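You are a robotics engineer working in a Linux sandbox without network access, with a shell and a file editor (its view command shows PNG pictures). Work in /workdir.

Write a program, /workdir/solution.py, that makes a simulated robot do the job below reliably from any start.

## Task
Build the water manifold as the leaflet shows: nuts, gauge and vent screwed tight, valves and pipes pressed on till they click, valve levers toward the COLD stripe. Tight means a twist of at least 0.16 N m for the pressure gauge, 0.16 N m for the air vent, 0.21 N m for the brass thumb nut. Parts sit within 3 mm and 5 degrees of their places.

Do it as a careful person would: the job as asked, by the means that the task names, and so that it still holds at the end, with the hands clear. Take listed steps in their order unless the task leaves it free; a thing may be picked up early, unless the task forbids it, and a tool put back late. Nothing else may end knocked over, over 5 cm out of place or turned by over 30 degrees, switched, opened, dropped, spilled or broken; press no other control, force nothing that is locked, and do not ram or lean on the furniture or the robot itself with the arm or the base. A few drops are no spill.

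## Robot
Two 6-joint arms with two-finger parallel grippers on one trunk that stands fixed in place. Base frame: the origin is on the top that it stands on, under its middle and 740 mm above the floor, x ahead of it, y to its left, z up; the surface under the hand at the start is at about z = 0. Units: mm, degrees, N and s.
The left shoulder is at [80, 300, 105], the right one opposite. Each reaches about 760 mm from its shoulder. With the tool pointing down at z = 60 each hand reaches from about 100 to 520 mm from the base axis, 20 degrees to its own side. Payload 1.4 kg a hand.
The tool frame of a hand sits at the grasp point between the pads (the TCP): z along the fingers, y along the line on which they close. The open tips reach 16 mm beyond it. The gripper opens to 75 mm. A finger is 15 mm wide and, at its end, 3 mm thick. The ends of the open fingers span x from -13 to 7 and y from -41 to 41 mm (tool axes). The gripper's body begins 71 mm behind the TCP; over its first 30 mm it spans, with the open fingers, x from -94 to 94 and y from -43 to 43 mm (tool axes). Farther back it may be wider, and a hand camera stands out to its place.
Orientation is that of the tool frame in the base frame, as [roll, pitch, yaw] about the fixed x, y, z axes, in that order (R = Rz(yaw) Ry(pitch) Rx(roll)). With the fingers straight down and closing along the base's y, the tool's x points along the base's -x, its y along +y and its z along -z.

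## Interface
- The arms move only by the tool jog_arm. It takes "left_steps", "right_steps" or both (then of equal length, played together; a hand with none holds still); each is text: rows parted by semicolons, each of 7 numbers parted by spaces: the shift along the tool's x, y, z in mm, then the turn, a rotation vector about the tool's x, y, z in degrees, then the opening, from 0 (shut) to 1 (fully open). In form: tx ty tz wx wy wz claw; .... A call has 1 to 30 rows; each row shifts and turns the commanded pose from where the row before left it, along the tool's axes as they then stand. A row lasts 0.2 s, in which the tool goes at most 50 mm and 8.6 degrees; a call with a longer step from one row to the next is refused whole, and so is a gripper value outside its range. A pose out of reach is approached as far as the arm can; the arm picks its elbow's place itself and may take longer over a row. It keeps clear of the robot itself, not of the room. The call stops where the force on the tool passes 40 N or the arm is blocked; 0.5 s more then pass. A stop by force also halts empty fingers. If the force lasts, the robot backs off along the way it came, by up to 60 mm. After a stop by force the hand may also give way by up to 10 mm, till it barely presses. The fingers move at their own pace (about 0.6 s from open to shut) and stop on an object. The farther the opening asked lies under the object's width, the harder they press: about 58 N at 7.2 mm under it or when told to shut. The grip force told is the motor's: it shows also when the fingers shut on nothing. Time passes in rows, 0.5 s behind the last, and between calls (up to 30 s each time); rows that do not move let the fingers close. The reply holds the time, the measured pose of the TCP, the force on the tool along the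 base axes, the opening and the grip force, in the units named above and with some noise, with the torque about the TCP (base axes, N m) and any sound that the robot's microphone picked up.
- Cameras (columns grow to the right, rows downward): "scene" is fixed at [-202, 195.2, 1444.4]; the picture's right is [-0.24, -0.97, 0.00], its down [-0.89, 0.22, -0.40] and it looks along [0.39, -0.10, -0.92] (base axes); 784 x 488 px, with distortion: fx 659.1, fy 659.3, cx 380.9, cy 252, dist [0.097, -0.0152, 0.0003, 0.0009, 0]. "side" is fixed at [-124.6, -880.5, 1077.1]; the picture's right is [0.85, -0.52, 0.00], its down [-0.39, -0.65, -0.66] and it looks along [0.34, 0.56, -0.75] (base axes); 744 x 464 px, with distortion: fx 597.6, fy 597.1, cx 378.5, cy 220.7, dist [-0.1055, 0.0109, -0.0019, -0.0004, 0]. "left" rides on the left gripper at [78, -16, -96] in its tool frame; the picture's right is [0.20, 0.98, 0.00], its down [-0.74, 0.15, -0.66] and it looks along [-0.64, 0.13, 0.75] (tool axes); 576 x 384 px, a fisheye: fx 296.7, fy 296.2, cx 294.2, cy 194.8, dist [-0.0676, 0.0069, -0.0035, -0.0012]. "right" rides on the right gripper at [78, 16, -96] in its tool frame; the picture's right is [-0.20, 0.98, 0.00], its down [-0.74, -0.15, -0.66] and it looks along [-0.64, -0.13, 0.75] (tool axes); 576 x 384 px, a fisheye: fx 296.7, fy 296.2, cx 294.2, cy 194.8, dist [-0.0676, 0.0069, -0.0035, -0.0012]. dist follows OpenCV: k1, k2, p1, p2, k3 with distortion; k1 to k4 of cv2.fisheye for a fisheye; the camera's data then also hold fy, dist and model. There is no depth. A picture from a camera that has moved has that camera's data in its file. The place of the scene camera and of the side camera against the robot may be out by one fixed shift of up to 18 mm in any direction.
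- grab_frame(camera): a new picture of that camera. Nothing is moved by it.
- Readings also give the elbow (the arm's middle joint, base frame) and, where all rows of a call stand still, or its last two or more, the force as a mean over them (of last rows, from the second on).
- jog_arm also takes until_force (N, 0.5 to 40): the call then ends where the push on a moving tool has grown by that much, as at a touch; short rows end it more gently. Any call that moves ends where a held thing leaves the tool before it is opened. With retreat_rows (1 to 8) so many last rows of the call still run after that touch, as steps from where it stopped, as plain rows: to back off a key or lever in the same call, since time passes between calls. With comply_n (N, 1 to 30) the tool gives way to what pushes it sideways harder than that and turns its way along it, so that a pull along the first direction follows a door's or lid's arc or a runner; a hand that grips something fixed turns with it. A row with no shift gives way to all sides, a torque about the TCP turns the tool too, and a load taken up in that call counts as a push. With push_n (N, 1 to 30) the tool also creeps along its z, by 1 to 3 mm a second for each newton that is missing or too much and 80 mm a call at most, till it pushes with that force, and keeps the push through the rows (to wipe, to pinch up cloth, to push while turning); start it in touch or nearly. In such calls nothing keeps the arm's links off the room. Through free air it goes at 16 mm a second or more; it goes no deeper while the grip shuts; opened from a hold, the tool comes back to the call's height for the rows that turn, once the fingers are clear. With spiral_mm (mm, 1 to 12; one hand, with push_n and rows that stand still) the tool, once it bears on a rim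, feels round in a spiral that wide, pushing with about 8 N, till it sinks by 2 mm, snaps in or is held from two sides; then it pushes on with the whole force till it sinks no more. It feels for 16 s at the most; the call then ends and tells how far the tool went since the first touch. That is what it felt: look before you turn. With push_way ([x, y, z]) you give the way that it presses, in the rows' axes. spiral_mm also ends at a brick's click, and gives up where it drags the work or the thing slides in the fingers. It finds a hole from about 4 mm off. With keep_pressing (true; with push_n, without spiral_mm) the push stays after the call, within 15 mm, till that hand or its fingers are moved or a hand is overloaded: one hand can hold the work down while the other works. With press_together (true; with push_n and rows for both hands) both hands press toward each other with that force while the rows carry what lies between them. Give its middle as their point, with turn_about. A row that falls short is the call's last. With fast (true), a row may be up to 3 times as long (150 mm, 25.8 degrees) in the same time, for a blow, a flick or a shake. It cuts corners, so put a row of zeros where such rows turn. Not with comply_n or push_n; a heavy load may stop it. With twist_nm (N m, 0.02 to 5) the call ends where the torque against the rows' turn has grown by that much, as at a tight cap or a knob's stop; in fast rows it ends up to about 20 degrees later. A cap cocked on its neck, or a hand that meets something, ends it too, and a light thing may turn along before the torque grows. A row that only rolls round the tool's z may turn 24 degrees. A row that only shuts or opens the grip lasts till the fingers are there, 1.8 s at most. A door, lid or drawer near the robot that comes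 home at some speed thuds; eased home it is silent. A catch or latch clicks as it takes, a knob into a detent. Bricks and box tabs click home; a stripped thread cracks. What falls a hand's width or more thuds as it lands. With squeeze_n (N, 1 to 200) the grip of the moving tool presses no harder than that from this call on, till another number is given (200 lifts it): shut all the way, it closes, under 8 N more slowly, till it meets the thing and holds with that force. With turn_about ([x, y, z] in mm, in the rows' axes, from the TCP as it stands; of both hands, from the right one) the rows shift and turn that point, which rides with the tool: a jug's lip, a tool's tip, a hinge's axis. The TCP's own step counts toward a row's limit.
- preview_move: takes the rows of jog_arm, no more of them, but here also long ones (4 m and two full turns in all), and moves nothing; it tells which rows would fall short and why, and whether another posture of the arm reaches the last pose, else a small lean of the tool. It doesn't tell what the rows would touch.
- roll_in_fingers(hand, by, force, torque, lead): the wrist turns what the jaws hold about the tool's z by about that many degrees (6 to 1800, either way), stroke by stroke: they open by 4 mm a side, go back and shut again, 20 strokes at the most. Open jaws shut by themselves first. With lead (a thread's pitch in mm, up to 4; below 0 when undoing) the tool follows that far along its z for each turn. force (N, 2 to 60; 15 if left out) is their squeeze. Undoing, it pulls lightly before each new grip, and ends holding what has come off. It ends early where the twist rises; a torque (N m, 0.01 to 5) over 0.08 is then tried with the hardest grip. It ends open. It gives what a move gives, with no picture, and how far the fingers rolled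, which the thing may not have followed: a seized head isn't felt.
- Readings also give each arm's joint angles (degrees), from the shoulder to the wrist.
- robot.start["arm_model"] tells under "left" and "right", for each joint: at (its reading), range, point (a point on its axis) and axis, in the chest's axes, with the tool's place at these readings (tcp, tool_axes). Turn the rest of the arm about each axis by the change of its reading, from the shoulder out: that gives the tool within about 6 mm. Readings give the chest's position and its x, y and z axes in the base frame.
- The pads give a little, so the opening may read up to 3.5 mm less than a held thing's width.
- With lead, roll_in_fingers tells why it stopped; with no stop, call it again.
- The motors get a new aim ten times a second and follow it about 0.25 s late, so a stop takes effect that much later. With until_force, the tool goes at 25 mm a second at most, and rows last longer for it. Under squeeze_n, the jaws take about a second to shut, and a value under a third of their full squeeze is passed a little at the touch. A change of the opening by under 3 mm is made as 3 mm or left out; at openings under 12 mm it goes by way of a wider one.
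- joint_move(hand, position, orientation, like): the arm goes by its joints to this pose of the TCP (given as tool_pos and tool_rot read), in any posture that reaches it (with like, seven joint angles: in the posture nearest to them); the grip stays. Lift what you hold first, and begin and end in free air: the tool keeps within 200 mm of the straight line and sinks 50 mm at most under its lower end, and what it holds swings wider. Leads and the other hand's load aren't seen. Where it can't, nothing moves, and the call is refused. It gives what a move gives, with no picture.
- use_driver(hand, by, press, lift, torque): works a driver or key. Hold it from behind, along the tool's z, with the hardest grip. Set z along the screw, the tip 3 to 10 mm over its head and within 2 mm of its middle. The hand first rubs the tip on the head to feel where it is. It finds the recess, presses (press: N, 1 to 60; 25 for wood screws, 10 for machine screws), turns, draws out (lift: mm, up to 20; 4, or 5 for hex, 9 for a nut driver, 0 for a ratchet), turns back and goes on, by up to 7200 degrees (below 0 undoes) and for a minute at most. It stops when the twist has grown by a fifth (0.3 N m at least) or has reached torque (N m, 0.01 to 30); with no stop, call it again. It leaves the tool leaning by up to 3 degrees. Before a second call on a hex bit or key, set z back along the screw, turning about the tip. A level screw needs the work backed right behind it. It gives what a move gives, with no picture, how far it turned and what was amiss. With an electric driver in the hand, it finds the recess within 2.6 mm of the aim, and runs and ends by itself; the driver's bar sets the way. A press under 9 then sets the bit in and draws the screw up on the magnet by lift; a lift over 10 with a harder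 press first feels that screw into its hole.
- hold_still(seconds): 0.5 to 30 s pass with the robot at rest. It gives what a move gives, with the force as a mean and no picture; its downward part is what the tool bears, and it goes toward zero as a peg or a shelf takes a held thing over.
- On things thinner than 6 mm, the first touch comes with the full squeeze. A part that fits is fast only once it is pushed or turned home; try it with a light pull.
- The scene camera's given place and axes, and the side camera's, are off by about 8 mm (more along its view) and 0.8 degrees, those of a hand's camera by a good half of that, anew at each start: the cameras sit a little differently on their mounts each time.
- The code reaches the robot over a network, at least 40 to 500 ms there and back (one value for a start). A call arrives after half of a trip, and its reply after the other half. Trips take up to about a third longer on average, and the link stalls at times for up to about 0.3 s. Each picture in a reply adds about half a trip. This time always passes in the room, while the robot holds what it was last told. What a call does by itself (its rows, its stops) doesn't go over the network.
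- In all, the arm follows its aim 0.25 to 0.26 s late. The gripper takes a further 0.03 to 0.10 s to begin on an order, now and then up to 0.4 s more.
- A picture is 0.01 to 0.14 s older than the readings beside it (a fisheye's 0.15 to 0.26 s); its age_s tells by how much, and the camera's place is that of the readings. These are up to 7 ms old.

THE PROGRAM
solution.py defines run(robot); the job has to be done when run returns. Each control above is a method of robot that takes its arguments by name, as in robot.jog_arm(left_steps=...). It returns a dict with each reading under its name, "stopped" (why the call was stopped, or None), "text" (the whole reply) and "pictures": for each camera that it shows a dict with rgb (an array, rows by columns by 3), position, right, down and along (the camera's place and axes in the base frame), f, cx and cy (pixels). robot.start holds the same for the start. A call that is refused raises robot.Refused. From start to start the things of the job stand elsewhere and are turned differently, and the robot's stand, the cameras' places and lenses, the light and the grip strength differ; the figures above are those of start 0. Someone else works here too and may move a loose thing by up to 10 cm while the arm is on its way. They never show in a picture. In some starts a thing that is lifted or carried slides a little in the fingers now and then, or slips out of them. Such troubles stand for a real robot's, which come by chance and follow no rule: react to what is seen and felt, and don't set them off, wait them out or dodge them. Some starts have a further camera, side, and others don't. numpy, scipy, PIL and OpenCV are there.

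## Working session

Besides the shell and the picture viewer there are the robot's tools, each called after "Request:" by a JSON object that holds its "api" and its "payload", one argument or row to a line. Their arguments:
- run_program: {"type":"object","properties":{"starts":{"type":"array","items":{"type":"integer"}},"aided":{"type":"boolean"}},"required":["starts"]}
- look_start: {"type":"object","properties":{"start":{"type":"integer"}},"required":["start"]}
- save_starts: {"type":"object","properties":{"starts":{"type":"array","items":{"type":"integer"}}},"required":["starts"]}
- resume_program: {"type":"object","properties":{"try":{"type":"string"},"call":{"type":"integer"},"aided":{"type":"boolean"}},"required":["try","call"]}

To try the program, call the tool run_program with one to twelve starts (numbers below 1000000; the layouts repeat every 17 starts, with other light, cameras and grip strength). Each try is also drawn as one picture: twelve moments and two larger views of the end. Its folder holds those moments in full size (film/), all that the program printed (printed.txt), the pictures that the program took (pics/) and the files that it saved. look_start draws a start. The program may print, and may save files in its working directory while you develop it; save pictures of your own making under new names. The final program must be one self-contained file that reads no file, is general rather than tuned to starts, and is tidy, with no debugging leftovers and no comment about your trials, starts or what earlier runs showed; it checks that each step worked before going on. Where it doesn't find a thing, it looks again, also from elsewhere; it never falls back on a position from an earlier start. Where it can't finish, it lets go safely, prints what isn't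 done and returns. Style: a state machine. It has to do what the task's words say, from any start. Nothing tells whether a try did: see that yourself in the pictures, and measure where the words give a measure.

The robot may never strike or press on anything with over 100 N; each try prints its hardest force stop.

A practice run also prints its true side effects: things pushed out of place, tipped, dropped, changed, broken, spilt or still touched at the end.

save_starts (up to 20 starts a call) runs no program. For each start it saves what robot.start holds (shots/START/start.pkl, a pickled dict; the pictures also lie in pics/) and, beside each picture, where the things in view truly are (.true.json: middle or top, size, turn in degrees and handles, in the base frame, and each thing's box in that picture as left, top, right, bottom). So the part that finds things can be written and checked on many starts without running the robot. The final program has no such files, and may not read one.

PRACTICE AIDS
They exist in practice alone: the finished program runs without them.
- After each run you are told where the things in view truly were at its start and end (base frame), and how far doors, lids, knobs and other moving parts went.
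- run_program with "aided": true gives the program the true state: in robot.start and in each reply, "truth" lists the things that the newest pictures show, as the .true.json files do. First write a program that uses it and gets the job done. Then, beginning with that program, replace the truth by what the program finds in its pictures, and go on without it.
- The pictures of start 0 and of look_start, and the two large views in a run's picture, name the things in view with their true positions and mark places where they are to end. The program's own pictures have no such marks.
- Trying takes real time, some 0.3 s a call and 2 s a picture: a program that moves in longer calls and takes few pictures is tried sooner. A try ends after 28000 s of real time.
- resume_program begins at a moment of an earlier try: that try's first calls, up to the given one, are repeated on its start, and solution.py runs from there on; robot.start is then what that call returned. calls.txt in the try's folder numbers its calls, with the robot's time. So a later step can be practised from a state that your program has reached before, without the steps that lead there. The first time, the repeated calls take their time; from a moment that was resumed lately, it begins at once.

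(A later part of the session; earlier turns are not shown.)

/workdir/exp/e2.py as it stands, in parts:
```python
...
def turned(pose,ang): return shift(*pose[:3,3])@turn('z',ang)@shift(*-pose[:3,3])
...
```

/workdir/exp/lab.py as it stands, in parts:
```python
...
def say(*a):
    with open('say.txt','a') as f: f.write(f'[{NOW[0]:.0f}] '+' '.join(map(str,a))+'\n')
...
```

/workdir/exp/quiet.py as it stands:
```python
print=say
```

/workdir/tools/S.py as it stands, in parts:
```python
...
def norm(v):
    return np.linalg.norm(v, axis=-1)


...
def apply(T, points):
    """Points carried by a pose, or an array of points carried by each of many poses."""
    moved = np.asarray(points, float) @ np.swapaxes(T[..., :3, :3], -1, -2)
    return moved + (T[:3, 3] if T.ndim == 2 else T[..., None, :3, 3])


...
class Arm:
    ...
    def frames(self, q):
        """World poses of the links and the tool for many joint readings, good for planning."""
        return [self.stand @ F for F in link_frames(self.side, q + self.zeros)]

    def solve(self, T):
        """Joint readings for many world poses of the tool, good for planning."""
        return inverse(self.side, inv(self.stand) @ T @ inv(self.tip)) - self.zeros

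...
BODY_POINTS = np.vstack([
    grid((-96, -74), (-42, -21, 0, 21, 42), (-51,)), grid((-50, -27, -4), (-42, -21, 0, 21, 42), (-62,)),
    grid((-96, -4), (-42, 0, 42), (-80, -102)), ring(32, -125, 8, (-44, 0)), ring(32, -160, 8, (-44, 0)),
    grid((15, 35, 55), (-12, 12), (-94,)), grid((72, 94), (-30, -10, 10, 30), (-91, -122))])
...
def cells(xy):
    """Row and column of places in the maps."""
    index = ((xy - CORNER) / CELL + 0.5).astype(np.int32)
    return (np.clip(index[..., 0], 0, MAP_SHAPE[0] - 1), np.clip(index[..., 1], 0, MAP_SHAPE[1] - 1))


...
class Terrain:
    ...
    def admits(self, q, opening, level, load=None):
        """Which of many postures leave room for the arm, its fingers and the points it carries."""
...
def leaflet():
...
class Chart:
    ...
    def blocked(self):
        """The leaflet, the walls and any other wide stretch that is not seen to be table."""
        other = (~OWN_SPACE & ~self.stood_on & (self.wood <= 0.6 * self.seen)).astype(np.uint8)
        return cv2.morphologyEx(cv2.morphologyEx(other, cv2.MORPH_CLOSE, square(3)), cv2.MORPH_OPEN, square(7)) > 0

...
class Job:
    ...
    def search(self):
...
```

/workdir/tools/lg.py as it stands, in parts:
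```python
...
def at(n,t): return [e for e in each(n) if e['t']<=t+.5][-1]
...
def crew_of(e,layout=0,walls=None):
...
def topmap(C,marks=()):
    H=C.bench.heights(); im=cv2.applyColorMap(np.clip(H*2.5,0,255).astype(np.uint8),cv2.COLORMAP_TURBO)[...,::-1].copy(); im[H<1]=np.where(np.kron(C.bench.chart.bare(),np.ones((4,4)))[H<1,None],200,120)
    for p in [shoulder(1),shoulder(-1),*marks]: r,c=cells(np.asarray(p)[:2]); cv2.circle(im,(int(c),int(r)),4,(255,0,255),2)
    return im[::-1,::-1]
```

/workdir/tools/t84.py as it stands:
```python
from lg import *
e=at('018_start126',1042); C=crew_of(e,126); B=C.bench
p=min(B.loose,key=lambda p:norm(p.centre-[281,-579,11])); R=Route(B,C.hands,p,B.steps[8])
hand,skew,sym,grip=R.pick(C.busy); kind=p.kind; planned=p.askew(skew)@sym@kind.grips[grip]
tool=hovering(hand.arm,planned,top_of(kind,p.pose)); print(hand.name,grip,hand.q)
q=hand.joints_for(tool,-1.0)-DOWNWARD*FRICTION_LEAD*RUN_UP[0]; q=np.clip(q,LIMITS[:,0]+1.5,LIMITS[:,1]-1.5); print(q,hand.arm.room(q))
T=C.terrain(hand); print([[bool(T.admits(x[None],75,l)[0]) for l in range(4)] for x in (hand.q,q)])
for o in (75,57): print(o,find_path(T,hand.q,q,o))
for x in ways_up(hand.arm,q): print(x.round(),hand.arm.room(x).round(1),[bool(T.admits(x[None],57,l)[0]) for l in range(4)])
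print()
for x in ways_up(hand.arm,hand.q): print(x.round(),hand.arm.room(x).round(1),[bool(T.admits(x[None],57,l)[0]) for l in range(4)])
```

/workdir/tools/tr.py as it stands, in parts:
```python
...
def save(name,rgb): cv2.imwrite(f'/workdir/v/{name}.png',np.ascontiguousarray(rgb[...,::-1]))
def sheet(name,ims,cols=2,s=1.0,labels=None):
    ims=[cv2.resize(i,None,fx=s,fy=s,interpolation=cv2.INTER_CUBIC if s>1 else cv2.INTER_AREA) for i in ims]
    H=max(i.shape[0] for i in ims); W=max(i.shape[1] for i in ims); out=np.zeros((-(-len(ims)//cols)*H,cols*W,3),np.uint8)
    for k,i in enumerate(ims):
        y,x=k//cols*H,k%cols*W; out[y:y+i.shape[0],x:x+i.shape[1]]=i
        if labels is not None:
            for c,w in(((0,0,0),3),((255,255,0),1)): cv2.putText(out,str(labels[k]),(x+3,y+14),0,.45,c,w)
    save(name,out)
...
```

```bash
cd /workdir/tools; cat >> t84.py <<'EOF'
F=hand.arm.frames(q[None]); elbow,wrist,roll,tl=F[2],F[3],F[5],F[6]
L=np.concatenate([apply(elbow, [(0, 0, 0), (-60, 0, 80), (-60, 0, 160)]),apply(wrist, [(0, 0, 0)]), apply(roll, [(0, 0, 0)])], -2)[0]
print(L.round(),T.maps[3][cells(L[:,:2])]); Bp=apply(tl,BODY_POINTS)[0]; print((Bp[:,2]-T.maps[1][cells(Bp[:,:2])]).min())
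print(hand.arm.solve(planned[None]), R.terrains[hand].admits(hand.arm.solve(planned[None]),57,0))
from PIL import Image
Image.fromarray(topmap(C,L)).save('/workdir/v/a.png')
EOF
python t84.py | tail -8
```

```text
[  31.  -79.  155.   80.   90. -113.] 4.8 [False, False, False, False]
[[  56. -301.  367.]
 [ 131. -367.  370.]
 [ 181. -410.  325.]
 [ 234. -455.  276.]
 [ 269. -486.  219.]] [ 48. 414.  48.  48.  48.]
65.4783748508683
[[-39.5    1.38 136.62   7.12 121.75  34.26]] [ True]
```

View /workdir/v/a.png

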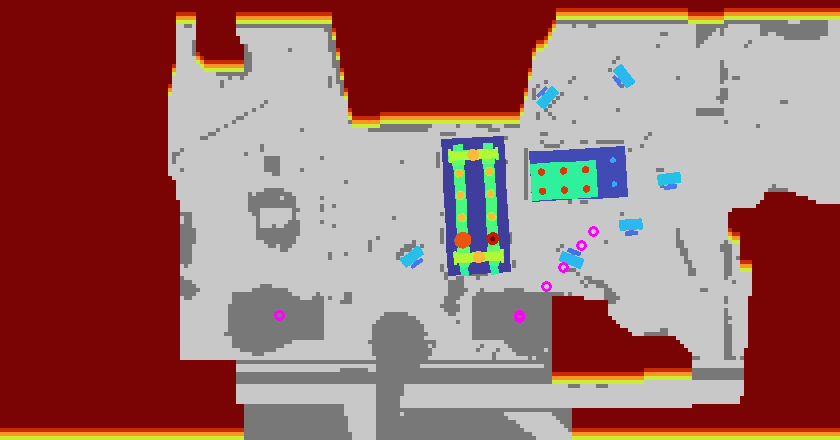

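```bash
cd /workdir/tools; cat > t85.py <<'EOF'
from lg import *
ims=[];lab=[]
for R in sorted(glob.glob('/workdir/runs/018_start*')):
    R=os.path.basename(R); n=int(R.split('start')[1]); e=at(R,260); C=crew_of(e,n); ch=C.bench.chart
    b=ch.blocked(); im=np.full((*b.shape,3),200,np.uint8); im[b]=(160,40,40); im[b&(ch.seen<=0)]=(40,40,160); im[~b&(ch.seen<=0)]=(150,150,220); im[ch.stood_on]=(90,170,90)
    ims.append(cv2.resize(im[::-1,::-1],None,fx=2,fy=2,interpolation=cv2.INTER_NEAREST)); lab.append(n)
sheet('a',ims,3,1.0,lab)
EOF
python t85.py
```

```text
(no output)
```

View /workdir/v/a.png

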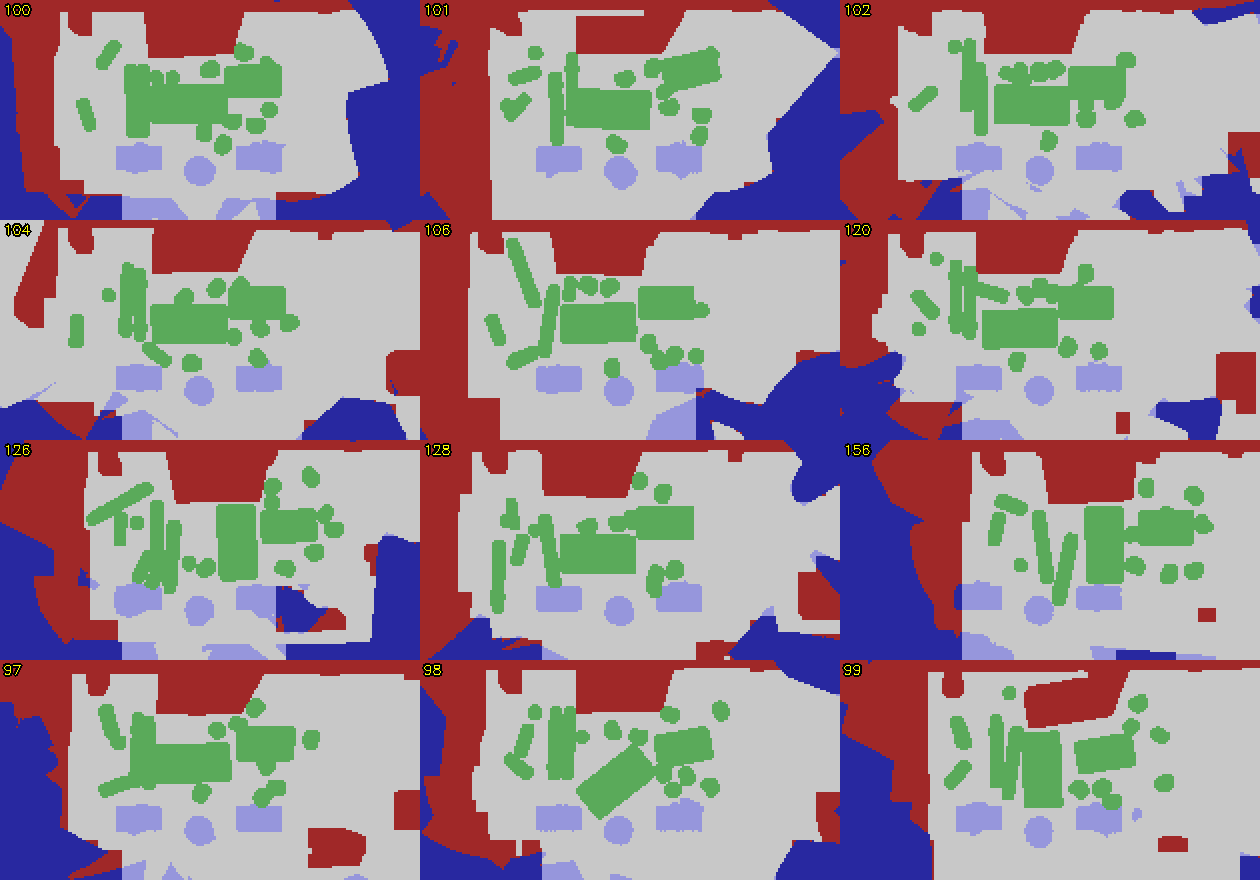

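```bash
cd /workdir/tools; cat > t86.py <<'EOF'
from lg import *
import re
steps=leaflet()
for R in sorted(glob.glob(f'/workdir/runs/{sys.argv[1]}_start*')):
    L=open(R+'/say.txt').read().split('\n'); cur=None; last={}; turned={}; fast={}; how={}
    for l in L:
        m=re.match(r'\[\d+\] (CHECK|FASTEN|ALIGN|ENTER) (\d+):',l)
        if m: cur=int(m.group(2)); how.setdefault(cur,[]).append(m.group(1)[0])
        m=re.search(r'truth .*? \[(.*?)\] (-?\d+) (\d+)',l)
        if m: last[cur]=(np.array(eval(m.group(1))),int(m.group(2)),int(m.group(3)))
        m=re.search(r'placed\?.*turned (\d+) fast (\w+)',l)
        if m: turned[cur]=int(m.group(1)); fast[cur]=m.group(2)=='True'
    want={0:(9,37.5,41),1:(9,-37.5,41)}
    errs=[];yaws=[]
    for k,(p,y,t) in last.items():
        s=steps[k]; w=np.array(want.get(k,apply(s.seat,s.kind.middle))); errs.append((round(float(norm(p-w)),1),k))
        if 8<=k<14: yaws.append(y)
    print(os.path.basename(R)[4:],'n',len(last),'fast',sum(fast.values()),'worst',sorted(errs)[-2:],'yaws',yaws,'tilt',max(t for _,_,t in last.values()),'turned',[turned.get(k) for k in (4,5,6,7)],'F',sum(h.count('F') for k,h in how.items() if k>7),'A',sum(h.count('A') for h in how.values()))
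EOF
python t86.py 018; grep -h "hardest\|N " ../runs/018_start97/printed.txt | head -3; ls ../runs/018_start97
```

```text
start100 n 20 fast 20 worst [(279.6, 15), (332.0, 14)] yaws [0, -1, 0, -1, -1, -2] tilt 1 turned [2229, 2214, 1083, 1082] F 3 A 0
start101 n 1 fast 1 worst [(0.4, 0)] yaws [] tilt 0 turned [None, None, None, None] F 0 A 0
start102 n 20 fast 20 worst [(281.4, 15), (333.1, 14)] yaws [-2, 0, 1, 0, -1, 2] tilt 1 turned [2227, 2208, 1081, 1082] F 2 A 0
start104 n 20 fast 20 worst [(293.0, 15), (345.8, 14)] yaws [-1, 0, -2, 0, -2, 0] tilt 1 turned [2222, 2171, 1083, 1078] F 3 A 0
start106 n 20 fast 20 worst [(296.2, 15), (349.7, 14)] yaws [1, 1, 1, 1, 1, -2] tilt 1 turned [2193, 2197, 1081, 1079] F 5 A 0
start120 n 20 fast 20 worst [(296.7, 15), (348.5, 14)] yaws [0, 0, 1, -1, 0, 0] tilt 1 turned [2205, 2212, 1080, 1086] F 3 A 0
start126 n 20 fast 20 worst [(112.2, 16), (135.0, 19)] yaws [1, 1, 0, 1, 1, 0] tilt 1 turned [2202, 2171, 1081, 1080] F 0 A 0
start128 n 20 fast 20 worst [(314.7, 19), (353.9, 16)] yaws [0, 1, 0, 0, 0, 0] tilt 5 turned [2251, 2207, 1081, 1083] F 2 A 0
start156 n 20 fast 20 worst [(112.7, 16), (135.4, 19)] yaws [1, 0, 0, 0, 0, -1] tilt 1 turned [2236, 2247, 1087, 1082] F 0 A 0
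start97 n 20 fast 20 worst [(93.6, 19), (377.8, 14)] yaws [0, 0, -1, -1, 1, 0] tilt 1 turned [2230, 2207, 1082, 1082] F 1 A 0
start98 n 20 fast 20 worst [(112.9, 14), (135.3, 17)] yaws [0, -2, 0, 0, 0, 0] tilt 1 turned [2249, 2213, 1083, 1080] F 0 A 0
start99 n 20 fast 20 worst [(135.3, 17), (208.6, 19)] yaws [1, 0, -1, -1, 1, 0] tilt 1 turned [2237, 2207, 1102, 1082] F 0 A 0
calls.txt
film
film.png
log.pkl
pics
printed.txt
say.txt
solution.py
trace.pkl
```

```bash
cd /workdir && ls && ls tools exp src old && wc -l src/* && cat build.py && cat tools/all.sh && cat tools/t86.py
```

```text
build.py
dev
exp
off
old
pics
runs
shots
solution.py
src
start0
tools
v
exp:
b1.py
b2.py
base.py
c1.py
closeups.py
drag.py
e1.py
e2.py
fric.py
lab.py
quiet.py

old:
09_planning.py
10_skills.py
lab.py
src_013
src_015
src_016
src_018

src:
01_geometry.py
02_arm.py
03_vision.py
04_parts.py
05_terrain.py
06_hand.py
07_recognition.py
08_bench.py
09_planning.py
10_skills.py
11_joints.py
12_machine.py

tools:
S.py
all.sh
ard.py
ard2.py
brief.sh
calfit.py
calfit2.py
common.py
e1.py
e2.py
e3.py
e4.py
e5.py
e6.py
ed.py
fake.py
finger.pkl
finger.py
lg.py
parts.py
parts2.py
parts3.py
plan.py
plate.py
plate0.pkl
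plate1.pkl
plate2.py
plate3.pkl
plate3.py
racks.pkl
reach.py
screw.sh
shape.py
stiff.py
t1.py
t10.py
t11.py
t12.py
t13.py
t14.py
t15.py
t16.py
t17.py
t18.py
t19.py
t2.py
t3.py
t30.py
t31.py
t32.py
t33.py
t34.py
t35.py
t4.py
t40.py
t41.py
t42.py
t43.py
t44.py
t45.py
t46.py
t47.py
t48.py
t49.py
t5.py
t50.py
t51.py
t52.py
t53.py
t6.py
t60.py
t61.py
t62.py
t63.py
t64.py
t65.py
t7.py
t70.py
t71.py
t72.py
t8.py
t80.py
t81.py
t82.py
t83.py
t84.py
t85.py
t86.py
t9.py
tr.py
tri.py
world.py
   125 src/01_geometry.py
   125 src/02_arm.py
   346 src/03_vision.py
   241 src/04_parts.py
   182 src/05_terrain.py
   314 src/06_hand.py
   179 src/07_recognition.py
   359 src/08_bench.py
   249 src/09_planning.py
   239 src/10_skills.py
   250 src/11_joints.py
   375 src/12_machine.py
  2984 total
import glob,sys
def build(extra=(),out='/workdir/solution.py'):
    s=''.join(open(f).read() for f in sorted(glob.glob('/workdir/src/[0-9]*.py'))+list(extra))
    open(out,'w').write(s)
if __name__=='__main__':
    build(out='/workdir/tools/S.py')
    if len(sys.argv)>1: build([] if sys.argv[1]=='final' else ['/workdir/exp/'+a+'.py' for a in sys.argv[1:]])
#!/bin/bash
# all.sh JOBS FLAG starts...   (runs the program as built with 'lab' only)
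j=$1; f=$2; shift 2; cd /workdir/tools; mkdir -p ../off; cat ../src/[0-9]*.py ../exp/lab.py > ../off/prog.py
printf '%s\n' "$@" | xargs -P $j -I{} sh -c "PROG=/workdir/off/prog.py nice -n 19 timeout 3000 python world.py {} $f > ../off/{}.out 2>&1"
from lg import *
import re
steps=leaflet()
for R in sorted(glob.glob(f'/workdir/runs/{sys.argv[1]}_start*')):
    L=open(R+'/say.txt').read().split('\n'); cur=None; last={}; turned={}; fast={}; how={}
    for l in L:
        m=re.match(r'\[\d+\] (CHECK|FASTEN|ALIGN|ENTER) (\d+):',l)
        if m: cur=int(m.group(2)); how.setdefault(cur,[]).append(m.group(1)[0])
        m=re.search(r'truth .*? \[(.*?)\] (-?\d+) (\d+)',l)
        if m: last[cur]=(np.array(eval(m.group(1))),int(m.group(2)),int(m.group(3)))
        m=re.search(r'placed\?.*turned (\d+) fast (\w+)',l)
        if m: turned[cur]=int(m.group(1)); fast[cur]=m.group(2)=='True'
    want={0:(9,37.5,41),1:(9,-37.5,41)}
    errs=[];yaws=[]
    for k,(p,y,t) in last.items():
        s=steps[k]; w=np.array(want.get(k,apply(s.seat,s.kind.middle))); errs.append((round(float(norm(p-w)),1),k))
        if 8<=k<14: yaws.append(y)
    print(os.path.basename(R)[4:],'n',len(last),'fast',sum(fast.values()),'worst',sorted(errs)[-2:],'yaws',yaws,'tilt',max(t for _,_,t in last.values()),'turned',[turned.get(k) for k in (4,5,6,7)],'F',sum(h.count('F') for k,h in how.items() if k>7),'A',sum(h.count('A') for h in how.values()))
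```

```bash
cd /workdir && python build.py && diff -r src old/src_018; cat src/09_planning.py
```

```text
diff -r src/08_bench.py old/src_018/08_bench.py
176,177c176
<     def bare(self, speckled=False):
<         """Where there is nothing but table. Specks and thin lines on it are mostly grain or shadow."""
---
>     def bare(self):
179,182c178
<         rough = ((self.wood < 0.6 * self.seen) | (self.ridges > 0.07 * self.seen)).astype(np.uint8)
<         if speckled:
<             rough &= cv2.dilate(cv2.morphologyEx(rough, cv2.MORPH_OPEN, square(3)), square(5))
<         return known & (rough == 0)
---
>         return known & (self.wood >= 0.6 * self.seen) & (self.ridges <= 0.07 * self.seen)
diff -r src/09_planning.py old/src_018/09_planning.py
96,125c96,107
< def stops_for(bench, part):
<     """Many pairs of a pose in which to let go of a part and of the rest it comes to, and the room round each."""
<     kind, empty = part.kind, bench.heights([part])[::CHART_STEP, ::CHART_STEP] < 1
<     clean, speckled = (cv2.distanceTransform(np.pad(empty & bench.chart.bare(lax), 1).astype(np.uint8), cv2.DIST_L2, 5)
<                        for lax in (False, True))
<     room = np.maximum(clean, np.minimum(speckled, 2))[1:-1, 1:-1] * CHART_STEP * CELL
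< 
<     def room_round(points):
<         return room[tuple(index // CHART_STEP for index in cells(points[..., :2]))].min(-1)
< 
<     places = CHART[::2, ::2].reshape(-1, 3)
<     places = places[(np.abs(shoulder_range(places) - 340) < 170) & (exposure(bench, places) < 85)]
<     appeal = -0.12 * norm(places - bench.plate[:3, 3]) - 0.04 * norm(places - part.centre)
<     appeal -= 0.1 * exposure(bench, places)
<     rest, level = kind.resting(part.pose)
<     stops = [[turned_about(part.centre, yaw * UP) @ rest] * 2 for yaw in range(0, 360 * bool(level), 30)]
<     for stop in np.array(kind.stops):
<         footprint = thinned(apply(stop[0], kind.hull) * [1, 1, 0], kind.radius / 12)
<         yaws = np.arange(0, 1 if kind.round and abs(stop[0, 2, 2]) > 0.99 else 360, 15 if kind.radius > 100 else 30)
<         for spin in turn("z", yaws):
<             spare = room_round(places[:, None] + apply(spin, footprint))
<             merit = np.where(spare > 12, np.minimum(spare, 70) + appeal, -np.inf)
<             for _ in range(24):
<                 if merit.max() > -np.inf:
<                     place = places[merit.argmax()]
<                     stops.append(shift(*place) @ spin @ stop)
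<                     merit[norm(places - place) < 60] = -np.inf
<     stops = np.array(stops).reshape(-1, 2, 4, 4)
<     spare = room_round(apply(stops[:, 0], kind.hull))
<     return stops[spare > 12], spare[spare > 12]
---
> def stop_places(bench, part):
>     """How much bare table there is round each place, and some roomy places near the plate and a part."""
>     free = (bench.heights([part])[::CHART_STEP, ::CHART_STEP] < 1) & bench.chart.bare()
>     room = cv2.distanceTransform(np.pad(free, 1).astype(np.uint8), cv2.DIST_L2, 5)[1:-1, 1:-1] * CHART_STEP * CELL
>     merit = np.minimum(room, 100) - 0.12 * norm(CHART - bench.plate[:3, 3]) - 0.04 * norm(CHART - part.centre)
>     merit, reach = merit - 0.1 * exposure(bench, CHART), shoulder_range(CHART)
>     merit[(room < 40) | (reach < 170) | (reach > 480) | (CHART[..., 0] < 90)] = -np.inf
>     places = []
>     while len(places) < 26 and merit.max() > -np.inf:
>         places.append(CHART[np.unravel_index(merit.argmax(), merit.shape)])
>         merit[norm(CHART - places[-1]) < 60] = -np.inf
>     return room, places
176,177c158,170
<         self.stops, room = stops_for(self.bench, self.part)
<         cramped = 14.0 * (room < 22) + 0.1 * exposure(self.bench, self.stops[:, 0, :3, 3])
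---
>         room, places = stop_places(self.bench, self.part)
>         stops = [np.zeros((0, 2, 4, 4))]
>         for stop in self.kind.stops:
>             yaws = np.arange(0, 1 if self.kind.round and abs(stop[0][2, 2]) > 0.99 else 360, 30)
>             stops += [(shift(*place) @ turn("z", yaws))[:, None] @ np.array(stop) for place in places]
>         rest, level = self.kind.resting(self.part.pose)
>         if level:
>             stops += [[[turned_about(self.part.centre, yaw * UP) @ rest] * 2 for yaw in range(0, 360, 30)]]
>         stops = np.concatenate(stops)
>         under = tuple(index // CHART_STEP for index in cells(apply(stops[:, 0], self.kind.hull)[..., :2]))
>         room = room[under].min(1)
>         self.stops = stops[room > 12]
>         cramped = 14.0 * (room[room > 12] < 22) + 0.1 * exposure(self.bench, self.stops[:, 0, :3, 3])


# -------------------------------------------------------------------- choosing grips and stops

NEVER = 1e6
WIDE_GAP, NARROW_GAP = 20, 10
GRIP_SLACK, STOP_COST = 2.0, 16.0
SKEWS = np.array([0 * UP, *(yaw * UP + roll for yaw in (-24, -12, 0, 12, 24) for roll in (0 * UP, *ring(13, 0, 6)))])
FINGERTIP = np.array([0.5, 0.0, 16.0])


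def tilt_of(tools):
    return angle_between(tools[..., :3, 2], -UP)


def top_of(kind, poses):
    return apply(poses, kind.hull)[..., 2].max(-1)


def opening_for(width, room):
    return min(round(width + room), FULL_OPENING)


def lifted(tools, by):
    """Tool poses moved up the way that keeps a part between the fingers."""
    closing = tools[..., :3, 1]
    way = unit(UP - closing * closing[..., 2:]) * np.asarray(by)[..., None]
    return shift(*np.moveaxis(way, -1, 0)) @ tools


def leaned(arm, tools):
    """Tool poses leaned outward a little, where the arm would not reach them otherwise."""
    poses = tools.reshape(-1, 4, 4).copy()
    across = np.cross(UP, unit((poses[:, :3, 3] - shoulder(arm.side)) * [1, 1, 0]))
    short = np.arange(len(poses))
    for _ in range(4):
        short = short[arm.reach(poses[short]) < 3]
        if len(short):
            poses[short, :3, :3] = (Rotation.from_rotvec(-3.5 * across[short], degrees=True).as_matrix()
                                    @ poses[short, :3, :3])
    return poses.reshape(tools.shape)


def hovering(arm, tools, tops):
    """Poses above tool poses in which the fingertips are clear of parts of these heights."""
    return leaned(arm, lifted(tools, np.clip(tops + 8 - apply(tools, [FINGERTIP])[..., 0, 2], 18, 45)))


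def pose_costs(terrain, tools, widths, tops, straight):
    """How awkward it is to open and shut the fingers round parts at many tool poses.

    From there the tool has to rise by the length straight without leaning, and on over the part's top.
    """
    shape, tools, arm = tools.shape[:-2], tools.reshape(-1, 4, 4), terrain.arm
    costs = np.full(len(tools), NEVER)
    index = np.flatnonzero((tools[:, 2, 2] < -0.4) & (np.abs(tools[:, 2, 1]) < 0.86))
    index = index[arm.reach(tools[index]) > 2.5]
    tools, widths, tops = tools[index], *(np.broadcast_to(each, shape).ravel()[index] for each in (widths, tops))
    q = arm.solve(tools)
    room = np.minimum(arm.room(q), arm.reach(lifted(tools, straight)))
    reached = (room > 2.5) & (arm.reach(hovering(arm, tools, tops)) > 2.5)
    for width in np.unique(widths):
        k = np.flatnonzero(reached & (widths == width))
        k = k[terrain.admits(q[k], opening_for(width, NARROW_GAP), TIGHT)]
        costs[index[k]] = (8 * ~terrain.admits(q[k], opening_for(width, WIDE_GAP), TIGHT)
                           + 4 * ~terrain.admits(q[k], opening_for(width, WIDE_GAP), NEAR)
                           + 8 * np.exp(-room[k] / 6) + 14 * np.exp((14 - q[k, 2]) / 20)
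                           + (0.3 + arm.wariness / 8) * np.maximum(q[k, 2] - 125, 0)
                           + tilt_of(tools[k]) / 12 + np.interp(np.abs(tools[k, 2, 1]), (0, 0.3, 0.4), (0, 3.6, 40)))
    return costs.reshape(shape)


def widest_opening(terrain, tool, width, rooms=(WIDE_GAP, 15, NARROW_GAP, 7)):
    """As wide an opening round a part as its surroundings allow."""
    q = terrain.arm.solve(tool[None])
    return opening_for(width, next((room for room in rooms if terrain.admits(q, opening_for(width, room), TIGHT)[0]),
                                   rooms[-1]))


def longest_arc(terrain, seat, hold, width, top, straight):
    """The longest clockwise sweep of a hold round the axis of a seat: its first angle and its span."""
    angles = np.arange(0, -720, -5.0)
    tools = seat @ turn("z", angles) @ hold
    free = pose_costs(terrain, tools, width, top, straight) < NEVER
    free[1:] &= np.abs(np.diff(terrain.arm.solve(tools)[:, 5])) < 30
    spans = [5.0 * (np.argmin(np.r_[free[first:], False]) - 1) for first in range(72)]
    return angles[np.argmax(spans)], max(spans)


def exposure(bench, places):
    """How far places lie out toward the table's edges, off which a part that slips might roll."""
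    x, y, used = places[..., 0], places[..., 1], CHART[bench.chart.stood_on][:, 1]
    return np.max([170 - x, used.min() + 60 - y, y - used.max() + 60], 0).clip(0)


def stops_for(bench, part):
    """Many pairs of a pose in which to let go of a part and of the rest it comes to, and the room round each."""
    kind, empty = part.kind, bench.heights([part])[::CHART_STEP, ::CHART_STEP] < 1
    clean, speckled = (cv2.distanceTransform(np.pad(empty & bench.chart.bare(lax), 1).astype(np.uint8), cv2.DIST_L2, 5)
                       for lax in (False, True))
    room = np.maximum(clean, np.minimum(speckled, 2))[1:-1, 1:-1] * CHART_STEP * CELL

    def room_round(points):
        return room[tuple(index // CHART_STEP for index in cells(points[..., :2]))].min(-1)

    places = CHART[::2, ::2].reshape(-1, 3)
    places = places[(np.abs(shoulder_range(places) - 340) < 170) & (exposure(bench, places) < 85)]
    appeal = -0.12 * norm(places - bench.plate[:3, 3]) - 0.04 * norm(places - part.centre)
    appeal -= 0.1 * exposure(bench, places)
    rest, level = kind.resting(part.pose)
    stops = [[turned_about(part.centre, yaw * UP) @ rest] * 2 for yaw in range(0, 360 * bool(level), 30)]
    for stop in np.array(kind.stops):
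        footprint = thinned(apply(stop[0], kind.hull) * [1, 1, 0], kind.radius / 12)
        yaws = np.arange(0, 1 if kind.round and abs(stop[0, 2, 2]) > 0.99 else 360, 15 if kind.radius > 100 else 30)
        for spin in turn("z", yaws):
            spare = room_round(places[:, None] + apply(spin, footprint))
            merit = np.where(spare > 12, np.minimum(spare, 70) + appeal, -np.inf)
            for _ in range(24):
                if merit.max() > -np.inf:
                    place = places[merit.argmax()]
                    stops.append(shift(*place) @ spin @ stop)
                    merit[norm(places - place) < 60] = -np.inf
    stops = np.array(stops).reshape(-1, 2, 4, 4)
    spare = room_round(apply(stops[:, 0], kind.hull))
    return stops[spare > 12], spare[spare > 12]


class Route:
    """The cheapest chain of grips, and of stops on the table between them, from a part to its seat.

    A bold route pays no heed to small parts that lie in the fingers' way, and may brush other things.
    """

    def __init__(self, bench, hands, part, step, bold=False):
        self.bench, self.hands, self.part, self.kind, self.step = bench, hands, part, part.kind, step
        self.bold = bold
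        self.terrains = {hand: self.terrain(hand) for hand in hands}
        self.seat = bench.plate @ step.seat
        self.finish = {hand: self.seat_costs(hand, self.kind.grips, self.kind.widths).min(0)
                       + self.kind.grip_costs / 2 for hand in hands}
        self.onward, self.stops = dict(self.finish), None

    def terrain(self, hand):
        ignored = [part for part in self.bench.loose if part is self.part or self.bold and part.kind in SMALL_KINDS]
        return Terrain((self.bench.heights(ignored) - 4 * self.bold).clip(0), hand.arm, 0.0)

    def costs(self, hand, poses, holds, widths, straight=8.0):
        """For each pose of the part, each of its symmetries and each hold: how awkward that hold is there."""
        found = [np.zeros((0, len(self.kind.symmetries), len(holds)))]
        batch = max(1, 12000 // (len(self.kind.symmetries) * len(holds)))
        for some in (poses[first:first + batch] for first in range(0, len(poses), batch)):
            tools = some[:, None, None] @ self.kind.symmetries[:, None] @ holds
            found.append(pose_costs(self.terrains[hand], tools, widths, top_of(self.kind, some)[:, None, None],
                                    straight))
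            for failed, tool in self.bench.mishaps:
                same_spot = norm(apply(tools - tool, [FINGERTIP])[..., 0, :]) < 10
                found[-1] += 8 * (same_spot & (np.abs(tools[..., :3, 1] @ tool[:3, 1]) > 0.95))
                if failed is hand:
                    found[-1] += 10 * (np.abs((tools - tool)[..., :3, :]) < (0.25, 0.25, 0.25, 15)).all((-1, -2))
        return np.concatenate(found)

    def grip_costs(self, hand, poses, straight=8.0):
        return self.costs(hand, poses, self.kind.grips, self.kind.widths, straight) + self.kind.grip_costs / 2

    def seat_costs(self, hand, holds, widths, above=np.eye(4)):
        costs = self.costs(hand, (above @ self.seat)[None], holds, widths, self.step.joint.entry + 6)[0]
        tilts = tilt_of(self.seat @ self.kind.symmetries[:, None] @ holds)
        if self.step.joint.way == "screw":
            return np.max([np.roll(costs, k, 0) for k in range(3)], 0) + 0.9 * tilts
        if self.step.joint.way == "press":
            return costs + (0.25 if self.kind.round else 2.0) * np.maximum(tilts - 15, 0)
        return costs

    def add_stops(self):
        """Works out what it costs to go on from each stop, and from each grip by way of up to three stops."""
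        self.stops, room = stops_for(self.bench, self.part)
        cramped = 14.0 * (room < 22) + 0.1 * exposure(self.bench, self.stops[:, 0, :3, 3])
        toppled = np.abs(self.stops[:, 0] - self.stops[:, 1]).max((1, 2)) > 0.01
        puts = {hand: self.grip_costs(hand, self.stops[:, 0]).min(1) for hand in self.hands}
        takes = {hand: puts[hand].copy() for hand in self.hands}
        for hand in self.hands:
            takes[hand][toppled] = self.grip_costs(hand, self.stops[toppled, 1]).min(1) + 10
        for _ in range(3):
            self.stop_values = STOP_COST + cramped + np.min(
                [(takes[hand] + self.onward[hand]).min(1) for hand in self.hands], 0)
            self.onward = {hand: np.minimum(self.finish[hand],
                                            (puts[hand] + self.stop_values[:, None]).min(0, initial=NEVER))
                           for hand in self.hands}

    def pick(self, busy):
        """The hand, the skew, the symmetry and the grip to take the part with, or None."""
        for skews in (SKEWS[:1], SKEWS[:len(SKEWS) if self.kind in SMALL_KINDS else 1]):
            poses = np.array([self.part.askew(skew) for skew in skews])
            here = np.array([self.grip_costs(hand, poses, draw_of(self.part)) + 2 * (hand is not busy)
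                             + norm(skews * [2, 2, 1])[:, None, None] for hand in self.hands])
            if here.min() < NEVER and self.stops is None and self.totals(here).min() > 2 * STOP_COST:
                self.add_stops()
            totals = self.totals(here)
            if totals.min() < NEVER:
                k, skew, symmetry, grip = np.unravel_index(totals.argmin(), totals.shape)
                return self.hands[k], skews[skew], self.kind.symmetries[symmetry], grip
        return None

    def totals(self, here):
        return here + np.array([self.onward[hand] for hand in self.hands])[:, None, None]

    def put(self, hand, grasp, width, seat_allowed=True):
        """Where to take the held part: a stop, or None for its seat, and the symmetry to do that in.

        With no place for it, the symmetry is None too. A part that sits deeper in the fingers than was
        meant is let go a little above the table.
        """
        hold, options = (inv(grasp) @ shift(z=-GRIP_SLACK))[None], [(NEVER, None, None)]
        for above in shift(z=np.array([0, 2, 4, 7, 10])):
            if seat_allowed:
                costs = self.seat_costs(hand, hold, width, above)[:, 0]
                options.append((costs.min(), None, self.kind.symmetries[costs.argmin()]))
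            if self.stops is None and options[-1][0] > 1.6 * STOP_COST:
                self.add_stops()
            if self.stops is not None and len(self.stops):
                costs = (self.costs(hand, above @ self.stops[:, 0], hold, width)[..., 0]
                         + np.minimum(self.stop_values, NEVER / 2)[:, None])
                k, symmetry = np.unravel_index(costs.argmin(), costs.shape)
                options.append((costs.min(), (above @ self.stops[k, 0], self.stops[k, 1]),
                                self.kind.symmetries[symmetry]))
            best = min(options, key=lambda option: option[0])
            if best[0] < NEVER / 4:
                break
        return best[1:]


def drag_stroke(bench, arm, part):
    """Tool poses in which shut fingers, laid flat over a far part, draw it a free way toward the arm, or None."""
    way, tilt, roll, beyond = grid((0, -15, 15, -30, 30), (45, 50, 55, 60), (-90, 90), (14, 6, -2, -10)).T
    frames = shift(*part.centre[:2]) @ turn("z", heading(part.centre - shoulder(arm.side)) + way)
    poses, path = inv(frames) @ part.pose, frames[:, None] @ shift(np.arange(0, -101, -10))
    tips = shift(apply(poses, part.kind.hull)[..., 0].max(-1) + beyond, 0, 6)
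    tools = path @ (tips @ turn("y", 180 - tilt) @ turn("z", roll) @ shift(*-FINGERTIP))[:, None]
    heights, q = bench.heights([part]), arm.solve(tools)
    free = Terrain(heights, arm, 0.0).admits(q.reshape(-1, 6), 0, TIGHT).reshape(q.shape[:2]) & (q[..., 2] > 25)
    free &= (heights[cells(apply(path @ poses[:, None], part.kind.hull)[..., :2])] < 1).all(-1)
    lengths = np.cumprod(free, 1).sum(1)
    best = np.argmax(8 * lengths + beyond - 0.3 * np.abs(way) - 0.5 * tilt)
    return tools[best, :lengths[best]] if lengths[best] > 3 else None


def draw_of(part):
    """How far a part has to be drawn straight up before it is free."""
    return 38.0 if part.hole else 8.0
```

```bash
cd /workdir && (time tools/all.sh 2 n 16 0) 2>&1 | tail -4; for n in 16 0; do tail -5 off/$n.out; done
```

```text
real	2m32.965s
user	4m56.484s
sys	0m1.014s
Setback in state ENTER: the blue pipe does not go onto its seat
The manifold is built.
RESULT 16 robot 1849s calls 666 real 152s bad []0 setbacks 1 hits 2 stops 14 torques [0.41, 0.41, 0.48, 0.45]
The manifold is built.
RESULT 0 robot 1846s calls 661 real 147s bad []0 setbacks 0 hits 1 stops 14 torques [0.41, 0.41, 0.49, 0.45]
```

```bash
cd /workdir && (time tools/all.sh 2 n 9 5 12 1) 2>&1 | tail -4; for n in 9 5 12 1; do tail -3 off/$n.out; done; ls runs/018_start128 runs/018_start128/film; grep -n 'truth' runs/018_start128/say.txt | awk '{print}' | tail -40
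```

```text
real	5m3.885s
user	9m43.671s
sys	0m2.066s
Setback in state INSPECT: the gauge is not made out
The manifold is built.
RESULT 9 robot 1906s calls 670 real 156s bad ['clamp:0.0']1 setbacks 2 hits 22 stops 14 torques [0.41, 0.41, 0.49, 0.45]
The manifold is built.
RESULT 5 robot 1797s calls 670 real 143s bad []0 setbacks 0 hits 7 stops 11 torques [0.41, 0.41, 0.47, 0.45]
The manifold is built.
RESULT 12 robot 1848s calls 652 real 140s bad []0 setbacks 0 hits 2 stops 13 torques [0.41, 0.41, 0.47, 0.45]
The manifold is built.
RESULT 1 robot 1848s calls 669 real 145s bad []0 setbacks 0 hits 5 stops 15 torques [0.41, 0.41, 0.48, 0.45]
runs/018_start128:
calls.txt
film
film.png
log.pkl
pics
printed.txt
say.txt
solution.py
trace.pkl

runs/018_start128/film:
00_0s.png
01_55s.png
02_103s.png
03_180s.png
04_291s.png
05_417s.png
06_652s.png
07_858s.png
08_1062s.png
09_1311s.png
10_1535s.png
11_1845s.png
39:[170]    truth blue banded manifold bar [8.3, -37.7, 41.0] 0 0 [14.0, 68.0] plate [273.0, 106.0] 88.0
54:[206]    truth red banded manifold bar [9.7, 37.4, 41.0] 0 0 [14.0, 68.0] plate [273.0, 106.0] 88.0
69:[239]    truth clamp bar [128.1, -0.5, 48.0] -180 0 [42.0, 54.0] plate [273.0, 106.0] 88.0
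92:[302]    truth clamp bar [-128.1, 0.5, 49.0] -180 5 [42.0, 56.0] plate [273.0, 106.0] 88.0
107:[340]    truth brass thumb nut [128.1, 0.5, 68.0] 167 0 [61.0, 75.0] plate [274.0, 106.0] 88.0
132:[491]    truth brass thumb nut [128.1, 0.5, 61.0] -14 0 [54.0, 68.0] plate [274.0, 106.0] 88.0
148:[528]    truth brass thumb nut [-128.1, -0.5, 68.0] -116 0 [61.0, 75.0] plate [273.0, 106.0] 88.0
173:[691]    truth brass thumb nut [-128.1, -0.5, 61.0] 52 0 [54.0, 68.0] plate [273.0, 106.0] 88.0
198:[768]    truth pressure gauge [83.4, -38.1, 70.0] 152 0 [52.0, 87.0] plate [273.0, 106.0] 88.0
218:[865]    truth pressure gauge [83.4, -38.1, 66.0] -6 0 [48.0, 83.0] plate [273.0, 106.0] 88.0
250:[959]    truth air vent [84.8, 37.0, 80.0] -62 0 [52.0, 107.0] plate [273.0, 106.0] 88.0
270:[1056]    truth air vent [84.8, 37.0, 76.0] 142 0 [48.0, 103.0] plate [273.0, 106.0] 88.0
310:[1163]    truth red shutoff valve [28.9, 31.0, 76.0] 0 0 [48.0, 104.0] plate [273.0, 106.0] 88.0
347:[1261]    truth red shutoff valve [-27.1, 31.1, 76.0] 1 0 [48.0, 104.0] plate [273.0, 106.0] 88.0
379:[1358]    truth red shutoff valve [-83.1, 31.1, 76.0] 0 0 [48.0, 104.0] plate [273.0, 106.0] 88.0
423:[1463]    truth blue shutoff valve [26.6, -44.1, 76.0] 0 0 [48.0, 104.0] plate [273.0, 106.0] 88.0
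456:[1558]    truth blue shutoff valve [-29.5, -44.1, 76.0] 0 0 [48.0, 104.0] plate [273.0, 106.0] 88.0
480:[1616]    truth blue shutoff valve [-84.5, -44.0, 76.0] 0 1 [48.0, 104.0] plate [273.0, 106.0] 88.0
495:[1648]    truth red pipe tail [-245.1, -174.7, 48.0] -178 0 [8.0, 88.0] plate [273.0, 106.0] 88.0
506:[1671]    truth red pipe tail [-245.1, -174.7, 48.0] -178 0 [8.0, 88.0] plate [273.0, 106.0] 88.0
525:[1703]    truth red pipe tail [-245.1, -174.7, 48.0] -178 0 [8.0, 88.0] plate [273.0, 106.0] 88.0
544:[1731]    truth red pipe tail [-245.1, -174.7, 48.0] -178 0 [8.0, 88.0] plate [273.0, 106.0] 88.0
558:[1761]    truth red pipe tail [-245.1, -174.7, 48.0] -178 0 [8.0, 88.0] plate [273.0, 106.0] 88.0
569:[1781]    truth red pipe tail [-245.1, -174.7, 48.0] -178 0 [8.0, 88.0] plate [273.0, 106.0] 88.0
588:[1814]    truth red pipe tail [-245.1, -173.7, 48.0] -178 0 [8.0, 88.0] plate [273.0, 106.0] 88.0
605:[1841]    truth red pipe tail [-83.3, 37.1, 123.0] -135 0 [83.0, 163.0] plate [273.0, 106.0] 88.0
```

```bash
cd /workdir && grep -n "bad" tools/world.py; grep -n '##' off/9/say.txt; grep -n -i clamp off/9/say.txt | head -40; cat off/9.out | tail -30
```

```text
168:        (key,text),=k.items(); H=s.H[key[:-6]]; T=H.aim; s.t+=.2; bad=False
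169:        for x in np.array([r.split() for r in text.split(';')],float): T=T@twist(x[:6]); q=inverse(H.side,T); bad|=bool(margin(q)<-.3 or s.selfhit(H,q))
170:        return dict(text='would fall short' if bad else 'every row is in reach')
210:bad=[f'{t.kind.name}:{"loose" if not t.step else round(t.torque,2)}' for t in r.things if not t.step or t.step.joint.way=='press' and not t.snapped or t.torque<.21*(t.step.joint.way=='screw') or t.pose[2,2]<0]
212:print(f'RESULT {N} robot {r.t:.0f}s calls {r.calls} real {time.time()-t:.0f}s bad {bad[:3]}{len(bad)} setbacks {txt.count("##")} hits {txt.count("HIT")} stops {txt.count("stop at")} torques',[round(float(t.torque),2) for t in r.things if t.torque])
170:[683]   ## Setback the gauge is not made out 
173:[685]   ## Setback the gauge is not made out 
9:[78] SEARCH right lacking ['clamp', 'nut', 'red bar'] -> CHOOSE
14:[97]    stock blue bar [291, 349, 27] 0.68, red valve [407, 157, 11] 0.78, blue valve [425, 2, 11] 0.71, blue valve [445, -75, 11] 0.72, red valve [167, -186, 11] 0.73, vent [105, -172, 15] 0.72, blue valve [193, -285, 11] 0.64, red valve [576, -219, 11] 0.77, gauge [634, -103, 17] 0.75, red bar [165, 606, 27] 0.77, clamp [301, 496, 13] 0.68, clamp [476, 530, 11] 0.71, nut [393, 418, 7] 0.72, nut [439, 563, 7] 0.73, gauge [576, 382, 18] 0.36, clamp [296, 497, 23] 0.79 | rack True
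45:[167] PICK 3:clamp ([295.7, 496.5, 21.8], 0.98)
49:[186] CARRY 3:clamp 
51:[186] ENTER 3:clamp 
54:[198]    WORLD in clamp 0.5
57:[206] CHECK 3:clamp 
60:[206] PICK 2:clamp ([296.1, 497.1, 23.0], 0.79)
62:[211] PICK 2:clamp ([475.3, 529.6, 11.0], 0.71)
65:[223] CARRY 2:clamp 
69:[237]    WORLD HIT fingers clamp 2.7 ['withdraw', 'set_opening', 'jog_arm']
70:[240] INSPECT 2:clamp ([271.7, -137.4, 5.8], 0.0)
72:[250] PICK 2:clamp ([271.1, -147.4, 6.4], 0.98)
75:[261] CARRY 2:clamp 
77:[261] ENTER 2:clamp 
80:[267]    WORLD in clamp 0.8
83:[274] CHECK 2:clamp 
Setback in state INSPECT: the gauge is not made out
Setback in state INSPECT: the gauge is not made out
The manifold is built.
RESULT 9 robot 1906s calls 670 real 156s bad ['clamp:0.0']1 setbacks 2 hits 22 stops 14 torques [0.41, 0.41, 0.49, 0.45]
```

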